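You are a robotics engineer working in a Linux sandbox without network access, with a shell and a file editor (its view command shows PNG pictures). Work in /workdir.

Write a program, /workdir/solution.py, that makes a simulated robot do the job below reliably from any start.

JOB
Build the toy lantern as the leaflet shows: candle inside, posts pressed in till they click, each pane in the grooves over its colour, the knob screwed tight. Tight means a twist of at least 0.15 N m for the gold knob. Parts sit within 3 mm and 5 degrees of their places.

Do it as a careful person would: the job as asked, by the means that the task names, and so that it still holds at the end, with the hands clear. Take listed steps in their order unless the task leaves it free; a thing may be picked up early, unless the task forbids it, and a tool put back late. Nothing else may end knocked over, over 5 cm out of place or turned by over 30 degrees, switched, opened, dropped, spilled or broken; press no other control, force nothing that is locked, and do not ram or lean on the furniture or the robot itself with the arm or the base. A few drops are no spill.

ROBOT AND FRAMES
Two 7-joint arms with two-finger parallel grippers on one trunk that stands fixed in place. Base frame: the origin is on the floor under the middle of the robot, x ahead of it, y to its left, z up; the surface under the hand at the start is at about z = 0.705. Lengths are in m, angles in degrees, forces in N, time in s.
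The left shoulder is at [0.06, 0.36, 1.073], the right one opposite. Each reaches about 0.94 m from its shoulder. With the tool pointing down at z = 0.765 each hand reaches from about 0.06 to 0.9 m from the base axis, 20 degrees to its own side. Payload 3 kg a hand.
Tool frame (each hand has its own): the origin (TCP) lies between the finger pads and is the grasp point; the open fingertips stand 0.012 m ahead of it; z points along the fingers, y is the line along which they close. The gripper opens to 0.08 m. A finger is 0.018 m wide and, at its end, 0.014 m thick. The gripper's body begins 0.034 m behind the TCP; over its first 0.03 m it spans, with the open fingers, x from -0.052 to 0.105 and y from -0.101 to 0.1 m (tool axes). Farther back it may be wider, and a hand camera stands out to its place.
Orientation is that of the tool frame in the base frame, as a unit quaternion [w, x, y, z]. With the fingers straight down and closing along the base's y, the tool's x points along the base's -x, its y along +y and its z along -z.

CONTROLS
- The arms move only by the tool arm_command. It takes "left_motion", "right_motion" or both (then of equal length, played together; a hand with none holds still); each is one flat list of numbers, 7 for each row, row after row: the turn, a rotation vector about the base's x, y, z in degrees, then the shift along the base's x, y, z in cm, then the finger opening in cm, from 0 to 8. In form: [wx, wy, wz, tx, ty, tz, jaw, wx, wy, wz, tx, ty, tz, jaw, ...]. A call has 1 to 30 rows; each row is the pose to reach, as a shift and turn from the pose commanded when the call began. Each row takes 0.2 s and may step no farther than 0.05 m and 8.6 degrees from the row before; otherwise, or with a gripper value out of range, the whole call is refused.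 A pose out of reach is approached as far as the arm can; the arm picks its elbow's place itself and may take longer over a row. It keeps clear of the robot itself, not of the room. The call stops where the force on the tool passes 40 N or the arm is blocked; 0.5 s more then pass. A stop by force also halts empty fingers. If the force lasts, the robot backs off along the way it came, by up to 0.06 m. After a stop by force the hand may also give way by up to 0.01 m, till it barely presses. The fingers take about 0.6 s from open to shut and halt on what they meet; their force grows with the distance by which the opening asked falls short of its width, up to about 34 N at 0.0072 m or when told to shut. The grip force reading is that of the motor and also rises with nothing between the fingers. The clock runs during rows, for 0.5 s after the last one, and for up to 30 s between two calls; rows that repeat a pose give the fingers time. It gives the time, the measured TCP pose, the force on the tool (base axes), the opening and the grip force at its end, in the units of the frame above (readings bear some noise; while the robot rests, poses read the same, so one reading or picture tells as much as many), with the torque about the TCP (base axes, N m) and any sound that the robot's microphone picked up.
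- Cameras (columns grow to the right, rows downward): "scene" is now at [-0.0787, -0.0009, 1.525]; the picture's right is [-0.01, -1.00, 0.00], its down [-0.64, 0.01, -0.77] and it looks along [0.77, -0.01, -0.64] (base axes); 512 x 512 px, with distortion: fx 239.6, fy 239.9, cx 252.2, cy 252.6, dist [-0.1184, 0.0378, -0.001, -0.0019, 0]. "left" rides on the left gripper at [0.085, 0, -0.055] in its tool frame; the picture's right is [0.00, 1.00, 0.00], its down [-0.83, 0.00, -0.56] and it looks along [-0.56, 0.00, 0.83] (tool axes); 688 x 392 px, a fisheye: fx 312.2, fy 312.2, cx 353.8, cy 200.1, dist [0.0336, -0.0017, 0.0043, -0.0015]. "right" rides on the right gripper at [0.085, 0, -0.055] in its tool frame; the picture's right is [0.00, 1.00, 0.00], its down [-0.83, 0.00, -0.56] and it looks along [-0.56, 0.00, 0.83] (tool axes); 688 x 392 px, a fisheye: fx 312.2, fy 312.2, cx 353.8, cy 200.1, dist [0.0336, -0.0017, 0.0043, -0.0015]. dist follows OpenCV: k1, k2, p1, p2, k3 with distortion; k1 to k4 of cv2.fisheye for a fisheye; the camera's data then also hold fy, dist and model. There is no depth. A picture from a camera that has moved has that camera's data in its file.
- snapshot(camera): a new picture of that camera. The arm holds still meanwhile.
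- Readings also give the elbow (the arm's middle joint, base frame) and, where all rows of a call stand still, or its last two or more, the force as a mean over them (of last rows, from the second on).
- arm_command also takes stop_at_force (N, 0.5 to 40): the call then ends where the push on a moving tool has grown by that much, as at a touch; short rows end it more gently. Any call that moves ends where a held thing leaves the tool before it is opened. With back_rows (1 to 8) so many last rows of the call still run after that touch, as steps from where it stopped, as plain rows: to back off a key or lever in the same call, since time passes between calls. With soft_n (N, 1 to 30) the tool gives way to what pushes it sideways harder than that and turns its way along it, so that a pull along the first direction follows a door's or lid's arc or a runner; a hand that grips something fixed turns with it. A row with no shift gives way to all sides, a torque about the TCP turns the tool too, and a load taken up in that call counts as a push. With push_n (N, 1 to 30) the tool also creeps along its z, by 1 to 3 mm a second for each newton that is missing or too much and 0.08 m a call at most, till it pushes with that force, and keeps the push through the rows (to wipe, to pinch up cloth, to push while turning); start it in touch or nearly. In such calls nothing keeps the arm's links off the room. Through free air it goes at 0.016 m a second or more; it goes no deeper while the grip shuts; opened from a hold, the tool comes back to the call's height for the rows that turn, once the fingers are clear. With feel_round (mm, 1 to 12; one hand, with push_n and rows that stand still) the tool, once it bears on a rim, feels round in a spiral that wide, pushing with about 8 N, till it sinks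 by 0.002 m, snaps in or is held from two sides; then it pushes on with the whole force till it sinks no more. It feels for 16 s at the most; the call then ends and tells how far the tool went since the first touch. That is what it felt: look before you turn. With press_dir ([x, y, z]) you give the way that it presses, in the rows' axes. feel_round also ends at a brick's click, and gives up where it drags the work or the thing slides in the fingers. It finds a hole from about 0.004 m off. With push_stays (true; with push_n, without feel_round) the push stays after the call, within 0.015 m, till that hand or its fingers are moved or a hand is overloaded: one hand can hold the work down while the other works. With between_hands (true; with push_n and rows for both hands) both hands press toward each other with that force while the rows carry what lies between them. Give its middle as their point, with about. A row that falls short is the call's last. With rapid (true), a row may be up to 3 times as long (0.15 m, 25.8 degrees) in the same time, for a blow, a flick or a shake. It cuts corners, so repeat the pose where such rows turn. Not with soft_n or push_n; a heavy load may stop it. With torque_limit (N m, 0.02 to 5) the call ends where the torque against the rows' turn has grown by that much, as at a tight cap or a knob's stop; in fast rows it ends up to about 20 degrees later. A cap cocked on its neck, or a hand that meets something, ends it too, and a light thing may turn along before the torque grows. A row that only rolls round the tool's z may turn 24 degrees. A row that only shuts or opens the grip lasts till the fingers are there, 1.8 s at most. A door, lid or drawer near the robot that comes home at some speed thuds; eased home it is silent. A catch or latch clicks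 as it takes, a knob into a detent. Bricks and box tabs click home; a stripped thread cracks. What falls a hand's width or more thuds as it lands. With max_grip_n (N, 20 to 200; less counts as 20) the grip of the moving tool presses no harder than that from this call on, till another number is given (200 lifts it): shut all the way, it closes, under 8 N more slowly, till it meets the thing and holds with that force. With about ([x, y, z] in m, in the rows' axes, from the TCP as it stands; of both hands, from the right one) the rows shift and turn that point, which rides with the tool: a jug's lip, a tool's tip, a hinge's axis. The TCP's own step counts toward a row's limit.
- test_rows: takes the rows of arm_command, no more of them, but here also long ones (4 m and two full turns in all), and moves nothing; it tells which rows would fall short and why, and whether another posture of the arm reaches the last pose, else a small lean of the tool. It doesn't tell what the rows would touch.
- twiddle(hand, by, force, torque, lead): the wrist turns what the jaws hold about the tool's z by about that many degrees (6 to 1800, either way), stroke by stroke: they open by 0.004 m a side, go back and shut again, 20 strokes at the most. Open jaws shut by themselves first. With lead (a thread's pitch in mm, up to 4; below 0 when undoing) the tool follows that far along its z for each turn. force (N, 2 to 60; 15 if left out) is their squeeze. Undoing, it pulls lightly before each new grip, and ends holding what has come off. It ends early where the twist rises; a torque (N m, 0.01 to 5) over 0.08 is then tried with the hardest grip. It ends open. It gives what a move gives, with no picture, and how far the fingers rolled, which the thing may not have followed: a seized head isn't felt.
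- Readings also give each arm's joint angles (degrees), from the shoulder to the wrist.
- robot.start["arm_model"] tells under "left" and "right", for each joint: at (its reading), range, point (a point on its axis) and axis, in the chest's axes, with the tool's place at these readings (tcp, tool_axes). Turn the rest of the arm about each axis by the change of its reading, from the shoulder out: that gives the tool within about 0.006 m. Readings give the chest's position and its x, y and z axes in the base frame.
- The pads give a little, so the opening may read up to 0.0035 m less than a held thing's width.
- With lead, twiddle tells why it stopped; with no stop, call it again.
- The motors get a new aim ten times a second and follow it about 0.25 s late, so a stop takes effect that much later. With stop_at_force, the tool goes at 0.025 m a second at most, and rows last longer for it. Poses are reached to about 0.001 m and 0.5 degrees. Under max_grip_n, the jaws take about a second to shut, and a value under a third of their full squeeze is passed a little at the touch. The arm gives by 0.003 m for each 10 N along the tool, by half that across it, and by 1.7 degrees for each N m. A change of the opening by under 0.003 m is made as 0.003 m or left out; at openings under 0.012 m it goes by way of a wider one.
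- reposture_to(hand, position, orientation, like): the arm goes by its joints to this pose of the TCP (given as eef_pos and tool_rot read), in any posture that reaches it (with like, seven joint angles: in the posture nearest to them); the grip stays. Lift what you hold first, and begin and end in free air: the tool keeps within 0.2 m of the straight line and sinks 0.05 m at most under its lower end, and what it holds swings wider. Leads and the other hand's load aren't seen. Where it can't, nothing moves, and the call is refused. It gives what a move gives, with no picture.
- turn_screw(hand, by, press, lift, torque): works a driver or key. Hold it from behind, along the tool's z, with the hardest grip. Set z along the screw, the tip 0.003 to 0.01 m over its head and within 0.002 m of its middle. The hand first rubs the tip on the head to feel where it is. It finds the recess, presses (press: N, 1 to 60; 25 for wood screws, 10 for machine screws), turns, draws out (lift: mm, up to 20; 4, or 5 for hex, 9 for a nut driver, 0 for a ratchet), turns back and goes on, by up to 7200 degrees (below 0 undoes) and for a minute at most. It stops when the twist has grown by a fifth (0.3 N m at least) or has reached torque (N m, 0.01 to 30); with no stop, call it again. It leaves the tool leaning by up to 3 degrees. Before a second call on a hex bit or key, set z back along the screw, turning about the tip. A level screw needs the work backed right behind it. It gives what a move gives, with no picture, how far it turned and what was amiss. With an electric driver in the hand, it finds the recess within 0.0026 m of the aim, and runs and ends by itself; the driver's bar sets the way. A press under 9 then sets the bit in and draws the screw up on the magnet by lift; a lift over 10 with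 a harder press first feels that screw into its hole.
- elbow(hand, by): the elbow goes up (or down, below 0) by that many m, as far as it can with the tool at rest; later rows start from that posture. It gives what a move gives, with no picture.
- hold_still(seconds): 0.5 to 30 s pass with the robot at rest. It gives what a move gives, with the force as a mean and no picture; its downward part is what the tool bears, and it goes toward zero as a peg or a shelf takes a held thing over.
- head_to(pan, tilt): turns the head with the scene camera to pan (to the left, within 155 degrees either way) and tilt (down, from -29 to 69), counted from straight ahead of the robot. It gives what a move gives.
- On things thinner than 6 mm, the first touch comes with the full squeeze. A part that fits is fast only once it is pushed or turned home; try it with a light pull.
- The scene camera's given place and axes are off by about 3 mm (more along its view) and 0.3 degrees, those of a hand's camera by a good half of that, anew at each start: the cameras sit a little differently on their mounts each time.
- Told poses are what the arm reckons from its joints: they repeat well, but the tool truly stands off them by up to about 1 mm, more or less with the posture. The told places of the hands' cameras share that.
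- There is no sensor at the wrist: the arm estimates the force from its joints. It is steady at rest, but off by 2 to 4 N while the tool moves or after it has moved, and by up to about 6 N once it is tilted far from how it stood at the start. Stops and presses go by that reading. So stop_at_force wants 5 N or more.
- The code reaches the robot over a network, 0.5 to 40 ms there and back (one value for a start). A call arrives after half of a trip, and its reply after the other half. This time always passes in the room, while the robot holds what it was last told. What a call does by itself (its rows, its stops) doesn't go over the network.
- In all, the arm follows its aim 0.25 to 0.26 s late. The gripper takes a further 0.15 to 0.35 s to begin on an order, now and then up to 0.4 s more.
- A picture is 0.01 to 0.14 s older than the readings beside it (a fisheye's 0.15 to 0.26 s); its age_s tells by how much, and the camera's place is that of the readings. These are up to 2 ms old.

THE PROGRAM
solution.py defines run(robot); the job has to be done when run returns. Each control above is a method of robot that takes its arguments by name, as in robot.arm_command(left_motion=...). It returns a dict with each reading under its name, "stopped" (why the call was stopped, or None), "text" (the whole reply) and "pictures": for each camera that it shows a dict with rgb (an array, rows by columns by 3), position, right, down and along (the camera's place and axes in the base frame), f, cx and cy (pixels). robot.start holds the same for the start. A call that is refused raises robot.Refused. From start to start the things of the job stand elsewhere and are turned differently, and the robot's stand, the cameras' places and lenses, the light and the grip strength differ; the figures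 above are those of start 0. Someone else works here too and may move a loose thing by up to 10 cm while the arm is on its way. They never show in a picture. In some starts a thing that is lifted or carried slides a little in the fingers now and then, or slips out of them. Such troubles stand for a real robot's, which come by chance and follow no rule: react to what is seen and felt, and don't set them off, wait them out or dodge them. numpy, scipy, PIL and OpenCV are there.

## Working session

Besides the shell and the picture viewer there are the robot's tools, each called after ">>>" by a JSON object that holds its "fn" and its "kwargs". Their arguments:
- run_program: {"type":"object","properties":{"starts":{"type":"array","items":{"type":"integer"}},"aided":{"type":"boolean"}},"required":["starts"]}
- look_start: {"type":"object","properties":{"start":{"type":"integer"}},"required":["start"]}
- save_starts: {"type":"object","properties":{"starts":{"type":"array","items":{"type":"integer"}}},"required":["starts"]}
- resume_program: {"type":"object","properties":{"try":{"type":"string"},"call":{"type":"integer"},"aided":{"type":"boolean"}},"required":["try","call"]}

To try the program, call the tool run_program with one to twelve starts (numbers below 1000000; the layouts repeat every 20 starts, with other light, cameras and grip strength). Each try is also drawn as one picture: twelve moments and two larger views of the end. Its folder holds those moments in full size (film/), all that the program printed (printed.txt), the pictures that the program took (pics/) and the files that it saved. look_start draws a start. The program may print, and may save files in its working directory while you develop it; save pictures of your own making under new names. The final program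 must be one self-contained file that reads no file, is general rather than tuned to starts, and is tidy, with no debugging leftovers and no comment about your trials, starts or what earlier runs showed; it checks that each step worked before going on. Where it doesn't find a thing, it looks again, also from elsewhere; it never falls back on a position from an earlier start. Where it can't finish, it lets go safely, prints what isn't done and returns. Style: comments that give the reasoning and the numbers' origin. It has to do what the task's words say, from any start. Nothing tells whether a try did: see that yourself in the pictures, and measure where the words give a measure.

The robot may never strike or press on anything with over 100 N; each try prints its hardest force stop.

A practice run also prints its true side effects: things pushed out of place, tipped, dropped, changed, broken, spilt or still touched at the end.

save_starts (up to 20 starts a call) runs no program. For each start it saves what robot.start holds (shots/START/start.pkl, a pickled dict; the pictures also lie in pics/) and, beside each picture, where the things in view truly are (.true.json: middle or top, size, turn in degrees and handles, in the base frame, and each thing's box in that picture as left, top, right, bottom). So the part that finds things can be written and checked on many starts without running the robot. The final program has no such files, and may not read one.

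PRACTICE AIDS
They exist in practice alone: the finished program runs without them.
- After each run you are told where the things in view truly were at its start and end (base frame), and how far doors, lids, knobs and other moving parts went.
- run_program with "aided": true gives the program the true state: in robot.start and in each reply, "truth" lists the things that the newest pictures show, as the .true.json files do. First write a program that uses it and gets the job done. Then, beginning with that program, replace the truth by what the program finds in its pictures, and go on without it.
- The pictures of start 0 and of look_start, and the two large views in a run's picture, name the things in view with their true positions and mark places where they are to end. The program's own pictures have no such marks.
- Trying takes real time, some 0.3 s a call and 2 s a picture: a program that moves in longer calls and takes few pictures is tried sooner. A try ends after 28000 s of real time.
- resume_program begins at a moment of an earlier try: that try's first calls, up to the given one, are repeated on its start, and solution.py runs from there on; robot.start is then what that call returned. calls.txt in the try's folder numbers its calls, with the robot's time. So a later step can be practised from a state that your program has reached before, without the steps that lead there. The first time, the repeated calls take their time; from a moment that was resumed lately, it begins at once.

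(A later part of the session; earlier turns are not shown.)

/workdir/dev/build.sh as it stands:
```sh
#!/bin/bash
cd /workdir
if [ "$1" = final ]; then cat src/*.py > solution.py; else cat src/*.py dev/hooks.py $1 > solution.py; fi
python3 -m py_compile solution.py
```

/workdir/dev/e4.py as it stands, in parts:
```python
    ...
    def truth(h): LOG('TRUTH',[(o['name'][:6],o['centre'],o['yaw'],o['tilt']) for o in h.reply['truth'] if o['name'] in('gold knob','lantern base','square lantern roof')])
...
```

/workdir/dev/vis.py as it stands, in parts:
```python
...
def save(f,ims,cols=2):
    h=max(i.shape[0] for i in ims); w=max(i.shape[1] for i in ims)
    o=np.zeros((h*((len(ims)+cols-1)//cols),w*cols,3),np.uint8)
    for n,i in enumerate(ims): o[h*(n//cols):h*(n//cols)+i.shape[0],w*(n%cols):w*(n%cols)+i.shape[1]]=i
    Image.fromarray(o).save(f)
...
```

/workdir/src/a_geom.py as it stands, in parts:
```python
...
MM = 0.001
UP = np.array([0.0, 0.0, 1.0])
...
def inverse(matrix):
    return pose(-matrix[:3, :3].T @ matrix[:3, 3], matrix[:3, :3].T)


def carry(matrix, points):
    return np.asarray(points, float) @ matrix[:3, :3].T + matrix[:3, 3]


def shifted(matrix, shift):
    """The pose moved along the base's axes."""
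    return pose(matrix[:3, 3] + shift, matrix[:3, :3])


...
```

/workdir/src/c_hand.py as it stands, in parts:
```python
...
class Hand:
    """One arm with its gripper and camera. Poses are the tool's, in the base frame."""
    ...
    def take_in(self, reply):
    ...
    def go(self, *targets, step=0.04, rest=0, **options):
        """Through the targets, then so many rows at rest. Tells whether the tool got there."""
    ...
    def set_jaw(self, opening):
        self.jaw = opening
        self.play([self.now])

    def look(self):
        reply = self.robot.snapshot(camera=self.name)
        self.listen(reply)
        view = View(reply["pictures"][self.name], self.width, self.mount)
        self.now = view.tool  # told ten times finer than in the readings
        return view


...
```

```bash
cd /workdir && cp -r src old/src_031 && ls runs/031_start240 && tail -75 runs/031_start240/log.txt | cut -c1-220
```

```text
calls.txt
film
film.png
fits.txt
log.txt
pics
printed.txt
solution.py
states.txt
truth.txt
views.txt
    c443 t826 l [661.8 53.5 932.4 0.0 0.1 139.3] F -0.8 0.0 -0.2 Tz 0.02 w 45.2   
    c444 t827 l [659.9 53.8 936.0 -0.1 0.0 139.8] F -0.1 0.1 0.6 Tz 0.01 w 45.2   
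    c445 t829 l [660.2 53.1 936.2 -0.2 0.1 -60.0] F -0.7 -0.4 0.0 Tz -0.02 w 45.2   
    c446 t831 l [660.4 53.2 936.7 0.3 0.0 70.6] F -0.8 0.0 1.3 Tz -0.01 w 45.2   
    c447 t832 l [661.3 53.5 932.7 -0.3 0.1 69.5] F -0.5 0.5 0.1 Tz 0.09 w 45.2   
    c448 t833 l [661.3 53.4 932.8 -0.3 0.1 69.4] F -0.4 0.3 0.1 Tz 0.1 w 27.4   T[0, 0, 2] tilt 0
    c449 t836 l [661.7 53.6 932.2 -0.1 -0.2 -91.0] F -2.7 2.1 6.1 Tz 0.07 w 27.4   T[-1, -1, 2] tilt 0
    c450 t838 l [661.5 53.6 931.6 -0.2 -0.2 139.9] F 0.2 2.0 5.6 Tz -0.01 w 27.4   T[0, 1, 2] tilt 0
> regrip left 
    c451 t839 l [661.4 53.6 931.6 -0.2 -0.2 139.9] F -1.2 0.0 0.2 Tz -0.02 w 45.4   
    c452 t840 l [661.0 53.3 935.3 0.3 0.1 140.0] F -2.1 -0.7 0.1 Tz 0.0 w 45.4   
    c453 t842 l [660.5 53.5 935.2 -0.3 0.0 -59.7] F -0.3 -0.4 -0.6 Tz 0.0 w 45.4   
    c454 t844 l [660.6 53.1 935.5 0.0 0.0 70.2] F 0.1 1.2 -0.2 Tz 0.11 w 45.4   
    c455 t845 l [661.4 53.3 932.7 0.0 0.0 69.8] F -0.3 0.0 -0.2 Tz 0.18 w 45.4   
    c456 t846 l [661.6 53.4 933.0 0.0 0.0 69.6] F -0.5 0.0 -0.4 Tz 0.15 w 27.0   T[1, 0, 3] tilt 0
    c457 t849 l [661.9 53.5 932.4 -0.1 0.2 -90.3] F -2.7 2.0 4.8 Tz -0.04 w 27.0   T[-1, -1, 3] tilt 0
    c458 t851 l [661.7 53.5 931.8 -0.0 -0.1 140.1] F -0.6 0.8 5.0 Tz 0.1 w 27.0   T[0, 1, 3] tilt 0
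> regrip left 
    c459 t853 l [661.8 53.6 931.7 -0.0 -0.1 140.0] F -0.4 -0.4 0.5 Tz 0.02 w 46.1   
    c460 t853 l [660.5 53.6 935.1 -0.0 -0.1 140.0] F -0.8 -0.4 -0.7 Tz -0.03 w 46.1   
    c461 t855 l [660.8 52.9 935.0 -0.5 -0.1 -59.2] F -0.7 -1.3 -1.0 Tz -0.01 w 46.1   
    c462 t857 l [660.8 53.0 934.9 0.0 -0.3 70.3] F -0.4 -0.7 0.3 Tz -0.03 w 46.1   
    c463 t858 l [660.8 53.5 931.4 0.1 0.3 70.0] F -0.2 -1.0 1.1 Tz -0.04 w 46.1   
    c464 t860 l [661.0 53.4 931.5 -0.0 0.3 70.0] F 0.5 -1.0 0.8 Tz -0.06 w 27.4   T[-1, 0, 2] tilt 0
    c465 t862 l [661.8 53.8 931.2 -0.4 -0.1 -90.3] F -2.1 -0.1 6.6 Tz -0.06 w 27.4   T[-1, 0, 3] tilt 0
    c466 t864 l [661.9 53.4 930.9 -0.1 0.0 139.5] F -0.4 0.2 6.1 Tz 0.0 w 27.4   T[0, 1, 3] tilt 0
> regrip left 
    c467 t866 l [661.8 53.5 930.9 -0.1 0.0 139.4] F -0.7 -0.4 -0.7 Tz 0.03 w 45.4   
    c468 t866 l [660.5 53.5 933.4 -0.1 -0.1 139.9] F -1.6 -0.3 -0.6 Tz 0.02 w 45.4   
    c469 t868 l [660.1 53.1 932.8 -0.2 -0.1 -60.0] F 0.5 0.2 -0.9 Tz 0.04 w 45.4   
    c470 t870 l [660.5 53.3 933.5 0.1 0.1 70.3] F 0.1 0.6 -0.1 Tz 0.08 w 45.4   
    c471 t871 l [661.1 52.9 930.5 0.1 0.1 69.6] F -0.6 0.4 0.3 Tz 0.07 w 45.4   
    c472 t873 l [661.1 52.9 930.4 0.0 0.2 69.6] F -0.5 0.3 0.5 Tz 0.07 w 27.2   T[0, 0, 2] tilt 0
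    c473 t875 l [661.6 53.8 929.6 -0.4 -0.1 -90.4] F -0.2 3.0 5.6 Tz 0.07 w 27.2   T[-1, 0, 3] tilt 0
    c474 t877 l [662.1 53.2 928.9 -0.1 -0.2 139.8] F 1.1 -0.2 5.6 Tz 0.01 w 27.2   T[-1, 1, 2] tilt 0
> regrip left 
    c475 t879 l [662.1 53.2 928.9 -0.2 -0.2 139.6] F 0.1 -1.1 0.6 Tz 0.0 w 45.2   
    c476 t879 l [660.3 53.5 932.3 0.4 0.4 140.1] F 0.4 0.2 0.4 Tz -0.04 w 45.2   
    c477 t881 l [660.0 53.5 932.7 -0.6 -0.3 -59.7] F -0.8 -0.2 -0.3 Tz 0.09 w 45.2   
    c478 t883 l [660.0 53.5 932.6 0.2 -0.4 70.4] F -0.1 0.4 -0.4 Tz -0.01 w 45.2   
    c479 t884 l [661.4 53.1 929.8 0.2 0.1 69.5] F -0.1 -0.5 0.5 Tz 0.12 w 45.2   
    c480 t886 l [661.3 53.2 929.7 0.2 0.1 69.5] F -0.2 -0.5 0.8 Tz 0.1 w 27.2   T[0, 0, 3] tilt 0
    c481 t888 l [661.6 53.4 929.3 -0.3 -0.4 -66.4] F -0.6 1.0 4.8 Tz 0.0 w 27.2   T[0, -1, 2] tilt 0
    c482 t889 l [661.9 53.3 929.3 -0.2 -0.3 -81.2] F -3.3 2.2 9.5 Tz 0.08 w 27.2   T[0, 0, 2] tilt 0
    c483 t890 l [662.0 52.9 929.1 -0.3 -0.6 -96.2] F -5.5 2.6 13.4 Tz -0.01 w 27.2   T[1, 0, 3] tilt 0
    c484 t891 l [662.6 54.3 928.8 -0.4 -0.7 -110.9] F -1.4 2.1 8.1 Tz 0.13 w 27.2   T[0, 0, 3] tilt 0
    c485 t892 l [662.8 54.0 927.8 -0.3 -0.2 -126.1] F -1.8 3.3 7.9 Tz 0.12 w 27.2   T[-1, 0, 1] tilt 0
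    c486 t893 l [662.0 53.3 923.8 -0.2 -0.2 -141.4] F -4.4 1.0 10.6 Tz 0.29 w 27.5   T[0, -1, -2] tilt 0
    c487 t895 l [662.2 53.6 923.8 0.0 -0.5 -142.5] F -3.3 1.9 13.9 Tz 0.37 w 27.5   T[1, 0, -2] tilt 0
    c488 t896 l [662.8 53.6 923.9 -0.1 -0.4 -145.3] F -3.9 4.9 13.2 Tz 0.11 w 27.5   T[1, 0, -3] tilt 0
    c489 t897 l [662.6 53.8 923.8 -0.3 -0.3 -146.8] F -2.8 4.8 14.2 Tz 0.24 w 27.4   T[2, 0, -2] tilt 0
    c490 t898 l [662.9 53.8 923.8 -0.1 -0.4 -148.8] F -2.6 5.5 14.4 Tz 0.29 w 27.4   T[2, 0, -3] tilt 0
    c491 t899 l [662.6 54.6 923.7 -0.2 -0.4 -150.8] F -0.4 4.9 13.7 Tz 0.32 w 27.2   T[1, 0, -2] tilt 0
    c492 t900 l [663.1 54.5 923.8 0.1 -0.2 -152.8] F -3.5 5.8 14.0 Tz 0.29 w 27.2   T[2, 0, -3] tilt 0
    c493 t902 l [662.9 54.8 923.7 -0.0 -0.4 -154.6] F -0.8 4.9 13.8 Tz 0.31 w 27.2   T[2, 1, -3] tilt 0
    c494 t903 l [662.3 54.3 923.7 -0.1 -0.4 -152.9] F -0.4 2.7 6.1 Tz -0.15 w 27.2   T[2, 0, -3] tilt 0
< screw True 
> let_go left
    c495 t905 l [662.5 54.4 924.0 -0.1 -0.2 -153.0] F 0.6 -1.8 0.2 Tz -0.02 w 31.9   
    c496 t906 l [663.0 53.7 925.3 0.1 -0.2 -152.9] F 1.1 -2.6 2.0 Tz -0.06 w 45.4   
    c497 t908 l [661.4 52.5 951.0 -0.4 -0.1 -152.2] F -1.1 -0.2 0.1 Tz 0.04 w 45.9   
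> see_home left knob  
> inspect left knob 
   fit see_lantern [116] [658.4 60.1 734.3 -0.1 -0.1 -85.4] d [-6.4 -1.2 5.3 0.0 -0.1 -5.4] 0.29
   fit inspect [116] [660.7 54.1 910.2 -0.0 -0.0 -80.0] d [0.0 0.1 -4.5 -0.0 -0.0 0.0] 0.10
   fit inspect [116] [660.4 54.4 923.1 -0.0 -0.0 -80.0] d [-0.3 -0.2 1.4 0.0 -0.0 -0.0] 0.07
    c499 t912 l [660.1 53.9 979.8 0.1 0.1 -75.2] F -0.8 0.3 0.0 Tz 0.04 w 45.9   
   fit see_lantern [117] [658.6 60.6 735.8 0.0 0.1 -85.6] d [-6.9 -0.9 6.8 -0.1 0.1 -5.6] 0.80
   fit inspect [117] [659.0 60.8 923.1 0.0 0.1 -85.6] d [-0.3 0.2 1.4 0.0 -0.0 0.0] 0.77
   fit inspect [117] [659.0 61.1 923.7 0.0 0.1 -85.6] d [-0.6 0.2 -5.1 -0.0 -0.0 0.0] 0.79
< inspect 1.4 
< see_home True 
> clear_away
    c501 t915 l [459.4 419.9 1020.4 -0.0 15.2 0.2] F -0.1 -0.7 -0.2 Tz -0.01 w 45.9   
    c502 t916 r [460.3 -420.1 1020.2 -0.0 14.9 0.1] F -0.7 0.2 0.3 Tz 0.15 w 79.7   
```

```bash
cd /workdir && cat dev/resume.py dev/tr.py dev/knobtruth.py dev/brief.py dev/story.py
```

```text
# usage: resume.py run call  -> builds solution.py that goes on from the state saved at that call (build_in states)
import sys,subprocess
run,call=sys.argv[1:3]
L=[l.split() for l in open(f'/workdir/runs/{run}/states.txt')]
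print([(l[0],l[1]) for l in L if l[1]=='build_in'])
l=[l for l in L if l[0]==call][0]
extra=open(sys.argv[3]).read() if len(sys.argv)>3 else ''
open('/workdir/dev/r.py','w').write(f"\nJob.begin = lambda self: _restore(self, {l[2]!r})\n_STATE = {l[2]!r}\n"+extra)
subprocess.run(['/workdir/dev/build.sh','dev/r.py'])
# tr.py RUN word [from to]: how the truth of things whose name holds this word changed
import json,sys,glob
d=glob.glob(f'/workdir/runs/{sys.argv[1]}*')[0]; lo,hi=(map(int,sys.argv[3:5]) if len(sys.argv)>3 else (-9,9999)); seen=set(); last={}
for l in open(d+'/truth.txt'):
    c,t=json.loads(l)
    for n,ce,y,tl in t:
        if ce and any(w in n for w in sys.argv[2].split(',')):
            k=(n,tuple(round(x/0.003) for x in ce),round((tl or 0)/4))
            if k not in seen and lo<=c<=hi: print(c,n,[round(x*1000) for x in ce],'yaw',y,'tilt',tl)
            seen.add(k)
import sys,json,re
run=sys.argv[1]; n=int(sys.argv[2])
T={}
for l in open(f'/workdir/runs/{run}/truth.txt'):
    c,t=json.loads(l); T[c]={o[0]:o for o in t}
for l in open(f'/workdir/runs/{run}/log.txt').readlines()[-n:]:
    m=re.match(r'\s+c(\d+) t\d+ \w \[(.*?)\] F (.*?) Tz (\S+) w (\S+)(.*?)(T\[|$)',l)
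    if m:
        t=T.get(int(m[1]),{})
        g=lambda k: t[k][2] if k in t else None
        k,r=g('gold knob'),g('square lantern roof')
        print(m[1],m[2].split()[2],m[2].split()[5],'Fz',m[3].split()[2],'Tz',m[4],'w',m[5],'knob',k,'roof',r,'rel',(k-r)%360 if None not in (k,r) else '',m[6].strip())
# one line per step: grip truth, fits, stops
import sys,re
for run in [a for a in sys.argv[1:] if a!='-q']:
    print('==',run)
    steps=open(f'/workdir/runs/{run}/log.txt').read().split('> build_in ')[1:]
    for s in steps:
        name=s.split('\n')[0].strip()
        T=re.findall(r'T\[(.*?)\] tilt (\d+)',s)
        seq=[]
        for t,k in T:
            v=[int(x) for x in t.split(',')]
            if not seq or max(abs(a-b) for a,b in zip(v,seq[-1][0]))>1 or abs(int(k)-seq[-1][1])>1: seq.append((v,int(k)))
        ev=[l[2:].strip()[:24].replace('inspect ','') for l in s.split('\n') if l.startswith('<') and (' False' in l or 'inspect' in l or 'holds_fast' in l)]
        if 'first touch' in s: ev.append('FEEL')
        if '> survey' in s: ev.append('SURVEY')
        if '> put_back' in s: ev.append('PUTBACK')
        if re.search(r'w 0\.\d',s): ev.append('SLIP')
        if 'out of reach' in s: ev.append('REACH')
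        ev+=re.findall(r"heard: [^']*",s)
        ref=re.findall(r'refine .* (\d\.\d\d)\n',s)
        ev=[e for e in ev if e!='heard: snap']
        if '-q' in sys.argv and len(seq)<=2 and len(ev)==1 and re.match(r'-?[01]\.',ev[0]) and min(map(float,ref))>.6: continue
        print(f'{name:12s}',' '.join(ref),'|',' '.join(f'{v}{k}'.replace(' ','') for v,k in seq)[:110],'|',', '.join(ev)[:150])
# story.py RUN..: the steps in which something was dropped
import sys,re
for run in sys.argv[1:]:
    print('==',run)
    for s in open(f'/workdir/runs/{run}/log.txt').read().split('> build_in ')[1:]:
        if 'DROP' not in s and '> survey' not in s: continue
        name=s.split('\n')[0].strip(); out=[]
        for l in s.split('\n'):
            if l.startswith('DROP'): out.append('DROP'+l.split('row')[1])
            elif l.startswith('< find_parts'):
                f=[m for m in re.findall(r'([a-z ]+\[[^]]*\](?:FALLEN)?)',l[12:]) if m.strip().startswith(name) and ('FALLEN' in m or name not in ('post','red pane','yellow pane'))]
                out.append('found'+(''.join(m[m.index('['):] for m in f) or ' -'))
            elif l.startswith('<') and (' False' in l or 'inspect' in l or 'holds_fast' in l): out.append(l[2:].strip())
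            elif re.match(r'> (hand_on|put_back|take_again|sight|shove)',l): out.append(' '.join(l[2:].split()[:2]))
            elif 'out of reach' in l: out.append('REACH')
            elif 'passed its limit' in l: out.append('FORCE')
            elif 'first touch' in l: out.append('FEEL')
        print(' ',name+':',' | '.join(out)[:900])
```

```bash
cd /workdir && cat dev/mont.py; ls runs/031_start240/pics | tail -8; python3 dev/knobtruth.py 031_start240 40 | tail -28; tail -12 runs/031_start240/calls.txt | cut -c1-250
```

```text
import sys,pickle,glob
from PIL import Image
# usage: mont.py out scale cols files...
out,scale,cols=sys.argv[1],float(sys.argv[2]),int(sys.argv[3]); fs=sys.argv[4:]
ims=[]
for f in fs:
    if f.endswith('.pkl'):
        r=pickle.load(open(f,'rb')); im=Image.fromarray(list(r['pictures'].values())[0]['rgb'])
    else: im=Image.open(f).convert('RGB')
    if im.size==(688,392): im=im.rotate(180)
    ims.append(im.resize((int(im.width*scale),int(im.height*scale)),Image.LANCZOS))
w=max(i.width for i in ims);h=max(i.height for i in ims)
o=Image.new('RGB',(w*cols,h*((len(ims)+cols-1)//cols)))
for i,im in enumerate(ims): o.paste(im,(w*(i%cols),h*(i//cols)))
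o.save(out)
462_left.json
462_left.png
464_left.json
464_left.png
546_left.json
546_left.png
548_left.json
548_left.png
475 928.9 139.6 Fz 0.6 Tz 0.0 w 45.2 knob -59.0 roof -83.0 rel 24.0 
476 932.3 140.1 Fz 0.4 Tz -0.04 w 45.2 knob -59.0 roof -83.0 rel 24.0 
477 932.7 -59.7 Fz -0.3 Tz 0.09 w 45.2 knob -59.0 roof -83.0 rel 24.0 
478 932.6 70.4 Fz -0.4 Tz -0.01 w 45.2 knob -59.0 roof -83.0 rel 24.0 
479 929.8 69.5 Fz 0.5 Tz 0.12 w 45.2 knob -59.0 roof -83.0 rel 24.0 
480 929.7 69.5 Fz 0.8 Tz 0.1 w 27.2 knob -59.0 roof -83.0 rel 24.0 
481 929.3 -66.4 Fz 4.8 Tz 0.0 w 27.2 knob 165.0 roof -83.0 rel 248.0 
482 929.3 -81.2 Fz 9.5 Tz 0.08 w 27.2 knob 150.0 roof -83.0 rel 233.0 
483 929.1 -96.2 Fz 13.4 Tz -0.01 w 27.2 knob 140.0 roof -84.0 rel 224.0 
484 928.8 -110.9 Fz 8.1 Tz 0.13 w 27.2 knob 134.0 roof -84.0 rel 218.0 
485 927.8 -126.1 Fz 7.9 Tz 0.12 w 27.2 knob 134.0 roof -84.0 rel 218.0 
486 923.8 -141.4 Fz 10.6 Tz 0.29 w 27.5 knob 134.0 roof -84.0 rel 218.0 
487 923.8 -142.5 Fz 13.9 Tz 0.37 w 27.5 knob 133.0 roof -84.0 rel 217.0 
488 923.9 -145.3 Fz 13.2 Tz 0.11 w 27.5 knob 132.0 roof -85.0 rel 217.0 
489 923.8 -146.8 Fz 14.2 Tz 0.24 w 27.4 knob 131.0 roof -85.0 rel 216.0 
490 923.8 -148.8 Fz 14.4 Tz 0.29 w 27.4 knob 130.0 roof -86.0 rel 216.0 
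491 923.7 -150.8 Fz 13.7 Tz 0.32 w 27.2 knob 129.0 roof -86.0 rel 215.0 
492 923.8 -152.8 Fz 14.0 Tz 0.29 w 27.2 knob 128.0 roof -87.0 rel 215.0 
493 923.7 -154.6 Fz 13.8 Tz 0.31 w 27.2 knob 127.0 roof -87.0 rel 214.0 
494 923.7 -152.9 Fz 6.1 Tz -0.15 w 27.2 knob 129.0 roof -86.0 rel 215.0 
495 924.0 -153.0 Fz 0.2 Tz -0.02 w 31.9 knob 128.0 roof -86.0 rel 214.0 
496 925.3 -152.9 Fz 2.0 Tz -0.06 w 45.4 knob 128.0 roof -86.0 rel 214.0 
497 951.0 -152.2 Fz 0.1 Tz 0.04 w 45.9 knob 129.0 roof -86.0 rel 215.0 
499 979.8 -75.2 Fz 0.0 Tz 0.04 w 45.9 knob 129.0 roof -86.0 rel 215.0 
501 1020.4 0.2 Fz -0.2 Tz -0.01 w 45.9 knob 129.0 roof -86.0 rel 215.0 
502 1020.2 0.1 Fz 0.3 Tz 0.15 w 79.7 knob 129.0 roof -86.0 rel 215.0 
491 899.2 s arm_command
492 900.3 s arm_command
493 901.5 s arm_command
494 903.2 s arm_command
495 905.1 s arm_command
496 906.2 s arm_command
497 908.2 s arm_command
498 908.2 s snapshot
499 911.8 s arm_command
500 911.9 s snapshot
501 915.1 s arm_command
502 915.8 s arm_command
```

```bash
cd /workdir && python3 - <<'E'
import json
for l in open('runs/031_start240/truth.txt'):
    c,t=json.loads(l)
    if c>=484:
        print(c,[(n,[round(x*1000,1) for x in ce],y,tl) for n,ce,y,tl in t if n in('gold knob','square lantern roof') ])
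E
python3 dev/mont.py /tmp/m.png 1.0 2 runs/031_start240/pics/546_left.png runs/031_start240/pics/548_left.png
```

```text
484 [('square lantern roof', [662.0, 54.0, 878.0], -84.0, 0), ('gold knob', [662.0, 54.0, 926.0], 134.0, 0)]
485 [('square lantern roof', [662.0, 53.0, 878.0], -84.0, 0), ('gold knob', [662.0, 53.0, 927.0], 134.0, 0)]
486 [('square lantern roof', [662.0, 54.0, 878.0], -84.0, 0), ('gold knob', [662.0, 54.0, 926.0], 134.0, 0)]
487 [('square lantern roof', [663.0, 54.0, 878.0], -84.0, 0), ('gold knob', [663.0, 54.0, 926.0], 133.0, 0)]
488 [('square lantern roof', [664.0, 54.0, 878.0], -85.0, 0), ('gold knob', [664.0, 54.0, 927.0], 132.0, 0)]
489 [('square lantern roof', [664.0, 55.0, 878.0], -85.0, 0), ('gold knob', [664.0, 55.0, 926.0], 131.0, 0)]
490 [('square lantern roof', [664.0, 55.0, 878.0], -86.0, 0), ('gold knob', [664.0, 55.0, 927.0], 130.0, 0)]
491 [('square lantern roof', [664.0, 55.0, 878.0], -86.0, 0), ('gold knob', [664.0, 55.0, 926.0], 129.0, 0)]
492 [('square lantern roof', [665.0, 55.0, 878.0], -87.0, 0), ('gold knob', [665.0, 55.0, 927.0], 128.0, 0)]
493 [('square lantern roof', [665.0, 55.0, 878.0], -87.0, 0), ('gold knob', [665.0, 55.0, 927.0], 127.0, 0)]
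494 [('square lantern roof', [664.0, 55.0, 878.0], -86.0, 0), ('gold knob', [664.0, 55.0, 927.0], 129.0, 0)]
495 [('square lantern roof', [664.0, 57.0, 878.0], -86.0, 0), ('gold knob', [663.0, 57.0, 927.0], 128.0, 0)]
496 [('square lantern roof', [661.0, 61.0, 880.0], -86.0, 2), ('gold knob', [661.0, 63.0, 928.0], 128.0, 2)]
497 [('square lantern roof', [658.0, 61.0, 886.0], -86.0, 0), ('gold knob', [658.0, 61.0, 934.0], 129.0, 0)]
499 [('square lantern roof', [658.0, 61.0, 886.0], -86.0, 0), ('gold knob', [658.0, 61.0, 934.0], 129.0, 0)]
501 [('square lantern roof', [658.0, 61.0, 886.0], -86.0, 0), ('gold knob', [658.0, 61.0, 934.0], 129.0, 0)]
502 [('square lantern roof', [658.0, 61.0, 886.0], -86.0, 0), ('gold knob', [658.0, 61.0, 934.0], 129.0, 0)]
```

View /tmp/m.png

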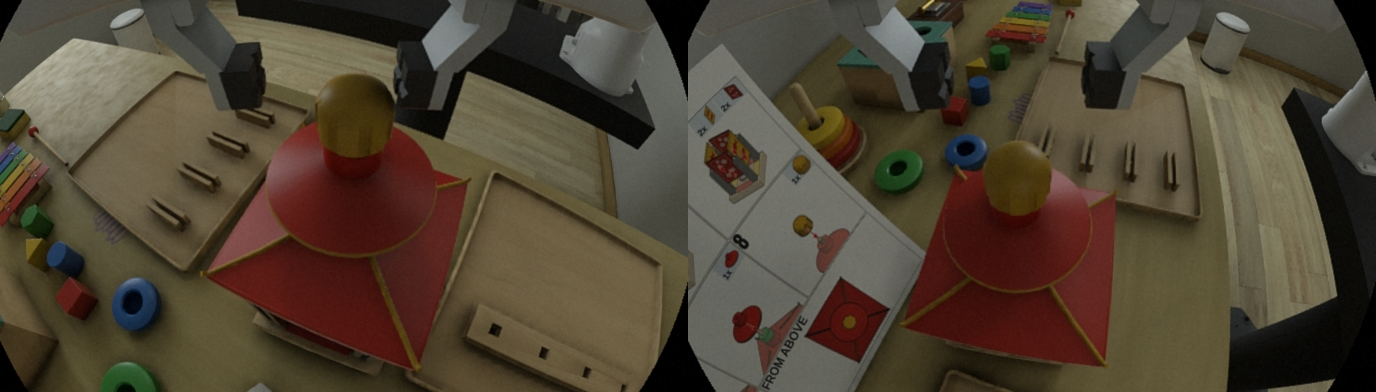

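```bash
cd /workdir && cat > dev/x1.py <<'E'

def TR(h, tag):
    r = h.robot.hold_still(seconds=0.5); h.take_in(r)
    k = [o for o in r['truth'] if o['name'] == 'gold knob']
    if k: print(tag, 'w', round(h.width*1000,1), 'knob in tool', np.round(carry(inverse(h.now), k[0]['centre'])*1000,1), 'abs', k[0]['centre'], k[0]['yaw'], k[0]['tilt'], 'F', h.force)
def run(robot):
    h = Hand(robot, 'left'); h.jaw = 0
    TR(h, 'start'); h.look()
    h.set_jaw(h.width + 5*MM); TR(h, 'open5'); h.look()
    h.set_jaw(h.width + 4*MM); TR(h, 'open9'); h.look()
    h.set_jaw(0); TR(h, 'shut again')
    h.set_jaw(h.width + 5*MM); TR(h, 'open5')
    h.set_jaw(h.width + 4*MM); TR(h, 'open9'); h.look()
    h.go(shifted(h.now, -3*MM*UP), step=2*MM); TR(h, 'down3')
    h.set_jaw(h.width + 4*MM); TR(h, 'open13'); h.look()
E
dev/build.sh dev/x1.py
```

```text
(no output)
```

>>> {"fn": "resume_program", "kwargs": {"try": "031_start240", "call": 494, "aided": true}}

```text
start 240: the program ran to its end; ended at 920 s after 20 calls; force stops 0; side effects: lantern knob is still touched; picture: runs/032_start240/film.png
truly, at the start (base frame, m): lantern base middle [0.659, 0.052, 0.72], turned 100.0 degrees; toy candle middle [0.543, 0.009, 0.729], turned -113.0 degrees; red picture pane middle [0.682, -0.16, 0.759], turned -90.0 degrees; yellow picture pane middle [0.622, -0.16, 0.759], turned -90.0 degrees; yellow picture pane middle [0.502, -0.16, 0.759], turned -90.0 degrees; red picture pane middle [0.562, -0.16, 0.759], turned -90.0 degrees; square lantern roof middle [0.534, -0.302, 0.758], turned -90.0 degrees; green lantern bead middle [0.579, 0.422, 0.718], turned 60.0 degrees; round lantern roof middle [0.655, -0.268, 0.724], turned 95.0 degrees; lantern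 post middle [0.65, 0.389, 0.774], turned -94.0 degrees; lantern post middle [0.646, 0.329, 0.774], turned -94.0 degrees; lantern post middle [0.642, 0.27, 0.774], turned -94.0 degrees; lantern post middle [0.638, 0.21, 0.774], turned -94.0 degrees; gold knob middle [0.508, 0.363, 0.721], turned 74.0 degrees; tray of lantern posts middle [0.584, 0.304, 0.715], turned -94.0 degrees; tray of lantern panes middle [0.59, -0.24, 0.716], turned -90.0 degrees
truly, at the end (base frame, m): lantern base middle [0.664, 0.055, 0.721], turned 95.0 degrees; yellow picture pane middle [0.668, 0.013, 0.778], turned -175.0 degrees; red picture pane middle [0.623, 0.051, 0.779], turned -85.0 degrees; square lantern roof middle [0.666, 0.051, 0.879], turned -85.0 degrees; green lantern bead middle [0.666, 0.052, 0.881], turned 123.0 degrees; round lantern roof middle [0.666, 0.051, 0.903], turned 86.0 degrees; lantern post middle [0.619, 0.093, 0.779], turned 5.0 degrees; lantern post middle [0.626, 0.009, 0.777], turned 5.0 degrees; lantern post middle [0.71, 0.016, 0.777], turned 5.0 degrees; gold knob middle [0.666, 0.05, 0.928], turned 129.0 degrees; blue stacking ring middle [0.785, -0.12, 0.714], turned -90.0 degrees; green stacking ring middle [0.865, -0.065, 0.714], turned -90.0 degrees; lantern leaflet middle [0.898, 0.229, 0.838], turned -98.0 degrees; tray of lantern posts middle [0.584, 0.304, 0.715], turned -94.0 degrees; left birch drawer middle [0.581, 0.094, 0.591], slid to 0.0 (shut 0.0, open 0.304); red cube block middle [0.83, -0.19, 0.721], turned -90.0 degrees
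truly, parts that move: left birch drawer slides from 0 (shut) to 304 (open) mm: 0 at the start, 0 to 0 on the way, 0 at the end; middle birch drawer slides from 0 (shut) to 304 (open) mm: 0 at the start, 0 to 0 on the way, 0 at the end; top grey drawer slides from 0 (shut) to 296 (open) mm: 0 at the start, 0 to 0 on the way, 0 at the end
start w 27.2 knob in tool [ 1.8 -0.1 -3.1] abs [0.664, 0.055, 0.927] 129.0 0 F [-0.4  2.9  6.2]
open5 w 31.9 knob in tool [ 1.6 -2.3 -2.8] abs [0.663, 0.057, 0.927] 129.0 0 F [0.3 0.7 1.5]
open9 w 35.5 knob in tool [ 2.  -3.6 -2.6] abs [0.663, 0.058, 0.927] 129.0 1 F [ 0.7 -0.6  1.6]
shut again w 27.4 knob in tool [ 1.4 -0.1 -3.2] abs [0.664, 0.055, 0.927] 129.0 0 F [-2.   1.8  2.3]
open5 w 32.0 knob in tool [ 1.5  2.4 -2.7] abs [0.665, 0.053, 0.927] 129.0 1 F [-1.9  1.1  2.5]
open9 w 35.6 knob in tool [ 2.   4.  -3.5] abs [0.666, 0.052, 0.928] 129.0 1 F [-2.7  1.   1.4]
down3 w 34.9 knob in tool [ 2.2  3.7 -3.1] abs [0.666, 0.051, 0.927] 129.0 1 F [-4.6  3.  11.8]
open13 w 38.0 knob in tool [ 1.8  5.1 -3.8] abs [0.666, 0.05, 0.928] 129.0 2 F [-3.3  1.7  2.1]
```

```bash
cd /workdir && ls runs/032_start240/pics; python3 - <<'E'
from PIL import Image
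import glob
fs=sorted(glob.glob('runs/032_start240/pics/*left.png'))
ims=[Image.open(f).rotate(180).crop((220,20,450,200)).resize((690,540),Image.LANCZOS) for f in fs[-4:]]
o=Image.new('RGB',(1380,1080))
for i,im in enumerate(ims): o.paste(im.point(lambda v: min(255,int(255*(v/255)**0.6*1.2))),(690*(i%2),540*(i//2)))
o.save('/tmp/m.png')
E
for r in runs/012* runs/014*; do echo $r; tail -22 $r/log.txt | cut -c1-150; done
```

```text
545_left.json
545_left.png
548_left.json
548_left.png
551_left.json
551_left.png
558_left.json
558_left.png
563_left.json
563_left.png
runs/012_start2
  c52 t497 l [572.3, -75.5, 925.2, -0.2, 0.0, -98.4] F [-1.0, 1.0, 0.6] Tz -0.1 w 27.2 g 31.8  
  c53 t498 l [572.4, -75.5, 925.2, -0.2, 0.0, -98.4] F [-1.1, 1.1, 0.5] Tz -0.09 w 27.2 g 31.6  
  c54 t499 l [572.4, -75.5, 925.2, -0.2, 0.0, -98.4] F [-0.7, 1.0, 0.8] Tz -0.1 w 27.2 g 32.3  
  c55 t501 l [573.0, -76.0, 925.2, -0.3, -0.1, -101.8] F [-5.2, 3.2, 15.5] Tz 0.02 w 27.2 g 31.4  
TRUTH [('lanter', [0.572, -0.074, 0.72], 90.0, 0), ('round ', [0.573, -0.075, 0.901], 36.0, 0), ('gold k', [0.573, -0.075, 0.926], -157.0, 0)]
  c56 t502 l [572.8, -76.3, 925.0, -0.3, -0.2, -105.8] F [-2.1, 1.0, 15.1] Tz 0.17 w 27.2 g 32.1  
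TRUTH [('lanter', [0.572, -0.074, 0.72], 90.0, 0), ('round ', [0.573, -0.075, 0.901], 36.0, 0), ('gold k', [0.573, -0.075, 0.926], -158.0, 0)]
  c57 t503 l [572.7, -76.8, 924.6, -0.4, -0.0, -109.8] F [-4.5, 2.5, 16.1] Tz 0.25 w 27.4 g 32.2  
TRUTH [('lanter', [0.573, -0.074, 0.72], 90.0, 0), ('round ', [0.573, -0.075, 0.901], 35.0, 0), ('gold k', [0.573, -0.075, 0.926], -159.0, 0)]
  c58 t505 l [572.5, -77.4, 924.4, -0.1, -0.2, -113.8] F [-4.5, 0.2, 15.0] Tz 0.29 w 27.4 g 32.1  
TRUTH [('lanter', [0.573, -0.074, 0.72], 90.0, 0), ('round ', [0.573, -0.075, 0.901], 35.0, 0), ('gold k', [0.573, -0.075, 0.926], -161.0, 0)]
  c59 t506 l [571.9, -78.0, 924.4, -0.1, -0.2, -117.7] F [-4.2, -0.7, 15.0] Tz 0.23 w 27.4 g 32.1  
TRUTH [('lanter', [0.573, -0.074, 0.72], 90.0, 0), ('round ', [0.573, -0.075, 0.901], 35.0, 0), ('gold k', [0.573, -0.075, 0.926], -161.0, 0)]
  c60 t507 l [571.7, -78.3, 924.5, -0.2, -0.1, -121.8] F [-5.4, -0.4, 15.8] Tz 0.3 w 27.4 g 31.8  
TRUTH [('lanter', [0.573, -0.074, 0.72], 90.0, 0), ('round ', [0.573, -0.075, 0.901], 35.0, 0), ('gold k', [0.574, -0.075, 0.927], -162.0, 0)]
  c61 t508 l [572.6, -77.1, 924.5, -0.2, -0.4, -125.9] F [-3.6, 1.8, 14.9] Tz 0.24 w 27.4 g 32.5  
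TRUTH [('lanter', [0.574, -0.073, 0.72], 89.0, 0), ('round ', [0.574, -0.074, 0.901], 34.0, 0), ('gold k', [0.575, -0.074, 0.926], -164.0, 0)]
  c62 t510 l [573.7, -76.1, 924.6, -0.4, -0.3, -129.7] F [-3.1, 3.7, 15.5] Tz 0.31 w 27.4 g 31.9  
TRUTH [('lanter', [0.575, -0.073, 0.72], 88.0, 0), ('round ', [0.575, -0.073, 0.901], 33.0, 0), ('gold k', [0.576, -0.073, 0.926], -166.0, 0)]
  c63 t511 l [574.1, -76.6, 926.7, -0.4, -0.3, -129.7] F [0.8, -0.9, 3.3] Tz -0.06 w 50.0 g 0.2  
  c64 t513 l [572.4, -75.6, 965.9, -0.2, 0.3, -130.2] F [-0.4, 0.4, -0.6] Tz -0.02 w 50.4 g 0.0  
TRUTH [('lanter', [0.574, -0.073, 0.72], 87.0, 0), ('round ', [0.565, -0.068, 0.909], 35.0, 0), ('gold k', [0.566, -0.068, 0.934], -163.0, 0)]
runs/014_start2
left_ft_force: [0.5, -0.6, 3.4]
left_mean force: [0.28, -0.34, 2.0]
left_torque: [0.09, -0.07, -0.06]
left_grip_width: 0.05
left_grip_force: 0.0
left_joint angles: [15.4, 34.1, 29.2, 96.8, -19.6, 53.8, -77.7]
left_elbow: [0.2781, 0.2579, 1.294]
right_eef_pos: [0.4994, -0.4192, 1.0201]
right_tool_rot: [-0.001, 0.001, 1.0, 0.001]
right_ft_force: [2.0, -0.1, 0.9]
right_mean force: [1.96, -0.15, 0.9]
right_torque: [0.13, 0.24, 0.05]
right_grip_width: 0.04
right_grip_force: 0.0
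right_joint angles: [-0.7, -14.2, -6.9, 142.3, -2.0, 52.0, -6.1]
right_elbow: [0.0619, -0.37, 1.3992]
left joints allow a turn about the tool's z of: [150.0, -230.0]
chest position: [0.0, -0.0002, 1.0728]
chest axes: [[1.0, 0.0, 0.0], [0.0, 1.0, 0.0001], [0.0, -0.0001, 1.0]]
head pan, tilt: [-11.7, 54.9]
  c3 t513 l [572.8, -75.6, 965.9, -0.2, 0.3, -130.2] F [-0.2, -0.5, 0.4] Tz 0.01 w 50.4 g 0.0  
TRUTH [('lanter', [0.574, -0.073, 0.72], 87.0, 0), ('square', [0.592, -0.099, 0.884], -116.0, 7), ('gold k', [0.592, -0.093, 0.933], 170.0, 7)]
```

View /tmp/m.png

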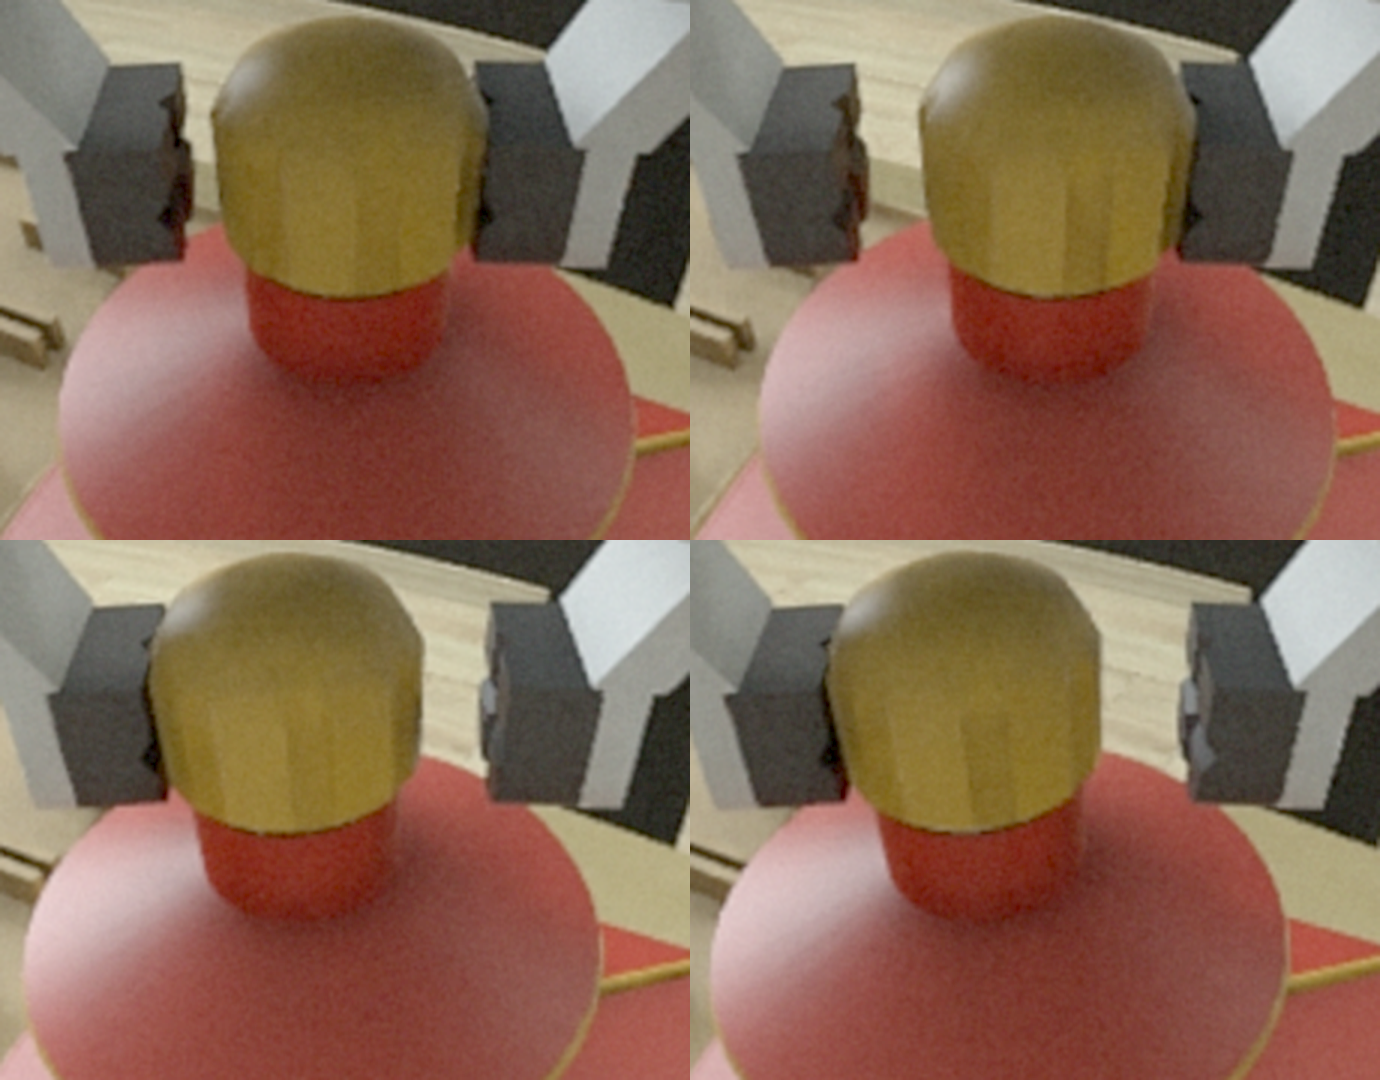

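```bash
cd /workdir && cat > dev/x1.py <<'E'

def TR(h, tag):
    r = h.robot.hold_still(seconds=0.5); h.take_in(r)
    k = [o for o in r['truth'] if o['name'] == 'gold knob']
    if k: print(tag, 'z', round(h.now[2,3]*1000,1), 'w', round(h.width*1000,1), 'knob in tool', np.round(carry(inverse(h.now), k[0]['centre'])*1000,1), 'abs', k[0]['centre'], k[0]['yaw'], k[0]['tilt'], 'F', h.force)
def run(robot):
    h = Hand(robot, 'left'); h.jaw = 0
    TR(h, 'start')
    h.go(shifted(h.now, 5*MM*UP), step=2*MM); TR(h, 'up5')
    h.set_jaw(h.width + 5*MM); TR(h, 'open5')
    h.set_jaw(h.width + 4*MM); TR(h, 'open9')
    h.go(shifted(h.now, 2*MM*UP), step=2*MM); TR(h, 'up2')
    h.set_jaw(h.width + 4*MM); TR(h, 'open13')
    h.go(shifted(h.now, 2*MM*UP), step=2*MM); TR(h, 'up2')
    h.go(shifted(h.now, 4*MM*UP), step=2*MM); TR(h, 'up4')
E
dev/build.sh dev/x1.py
```

```text
(no output)
```

>>> {"fn": "resume_program", "kwargs": {"try": "031_start240", "call": 494, "aided": true}}

```text
start 240: the program ran to its end; ended at 919 s after 15 calls; force stops 0; side effects: none; picture: runs/033_start240/film.png
truly, at the start (base frame, m): lantern base middle [0.659, 0.052, 0.72], turned 100.0 degrees; toy candle middle [0.543, 0.009, 0.729], turned -113.0 degrees; red picture pane middle [0.682, -0.16, 0.759], turned -90.0 degrees; yellow picture pane middle [0.622, -0.16, 0.759], turned -90.0 degrees; yellow picture pane middle [0.502, -0.16, 0.759], turned -90.0 degrees; red picture pane middle [0.562, -0.16, 0.759], turned -90.0 degrees; square lantern roof middle [0.534, -0.302, 0.758], turned -90.0 degrees; green lantern bead middle [0.579, 0.422, 0.718], turned 60.0 degrees; round lantern roof middle [0.655, -0.268, 0.724], turned 95.0 degrees; lantern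 post middle [0.65, 0.389, 0.774], turned -94.0 degrees; lantern post middle [0.646, 0.329, 0.774], turned -94.0 degrees; lantern post middle [0.642, 0.27, 0.774], turned -94.0 degrees; lantern post middle [0.638, 0.21, 0.774], turned -94.0 degrees; gold knob middle [0.508, 0.363, 0.721], turned 74.0 degrees; tray of lantern posts middle [0.584, 0.304, 0.715], turned -94.0 degrees; tray of lantern panes middle [0.59, -0.24, 0.716], turned -90.0 degrees
truly, at the end (base frame, m): lantern base middle [0.663, 0.056, 0.72], turned 95.0 degrees; yellow picture pane middle [0.668, 0.014, 0.778], turned -175.0 degrees; red picture pane middle [0.622, 0.053, 0.778], turned -85.0 degrees; square lantern roof middle [0.663, 0.055, 0.878], turned -85.0 degrees; green lantern bead middle [0.663, 0.056, 0.879], turned 124.0 degrees; round lantern roof middle [0.663, 0.056, 0.901], turned 86.0 degrees; lantern post middle [0.618, 0.094, 0.777], turned 5.0 degrees; lantern post middle [0.625, 0.01, 0.777], turned 6.0 degrees; lantern post middle [0.709, 0.018, 0.777], turned 5.0 degrees; gold knob middle [0.663, 0.055, 0.926], turned 130.0 degrees; blue stacking ring middle [0.785, -0.12, 0.714], turned -90.0 degrees; green stacking ring middle [0.865, -0.065, 0.714], turned -90.0 degrees; lantern leaflet middle [0.898, 0.229, 0.838], turned -98.0 degrees; tray of lantern posts middle [0.584, 0.304, 0.715], turned -94.0 degrees; left birch drawer middle [0.581, 0.094, 0.591], slid to 0.0 (shut 0.0, open 0.304); red cube block middle [0.83, -0.19, 0.721], turned -90.0 degrees
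truly, parts that move: left birch drawer slides from 0 (shut) to 304 (open) mm: 0 at the start, 0 to 0 on the way, 0 at the end
start z 923.9 w 27.2 knob in tool [ 1.8 -0.1 -3.1] abs [0.664, 0.055, 0.927] 129.0 0 F [-0.5  2.7  6.2]
up5 z 924.1 w 27.2 knob in tool [ 1.8  0.3 -2.9] abs [0.663, 0.054, 0.927] 129.0 0 F [0.  1.4 0. ]
open5 z 925.0 w 32.2 knob in tool [ 2.2 -1.  -1. ] abs [0.663, 0.055, 0.926] 130.0 0 F [-0.8  0.   0.2]
open9 z 925.0 w 36.2 knob in tool [ 2.2 -1.  -1. ] abs [0.663, 0.055, 0.926] 130.0 0 F [-1.  -0.1  0.2]
up2 z 927.2 w 36.2 knob in tool [ 2.3 -1.1  1.2] abs [0.663, 0.055, 0.926] 130.0 0 F [-0.1 -0.6  0.3]
open13 z 927.2 w 40.1 knob in tool [ 2.3 -1.1  1.2] abs [0.663, 0.055, 0.926] 130.0 0 F [-0.2 -0.6  0.3]
up2 z 929.3 w 40.1 knob in tool [ 2.6 -1.   3.3] abs [0.663, 0.055, 0.926] 130.0 0 F [-0.4 -0.2 -0.3]
up4 z 932.8 w 40.1 knob in tool [ 2.7 -1.   6.8] abs [0.663, 0.055, 0.926] 130.0 0 F [-0.7  0.3 -0.5]
```

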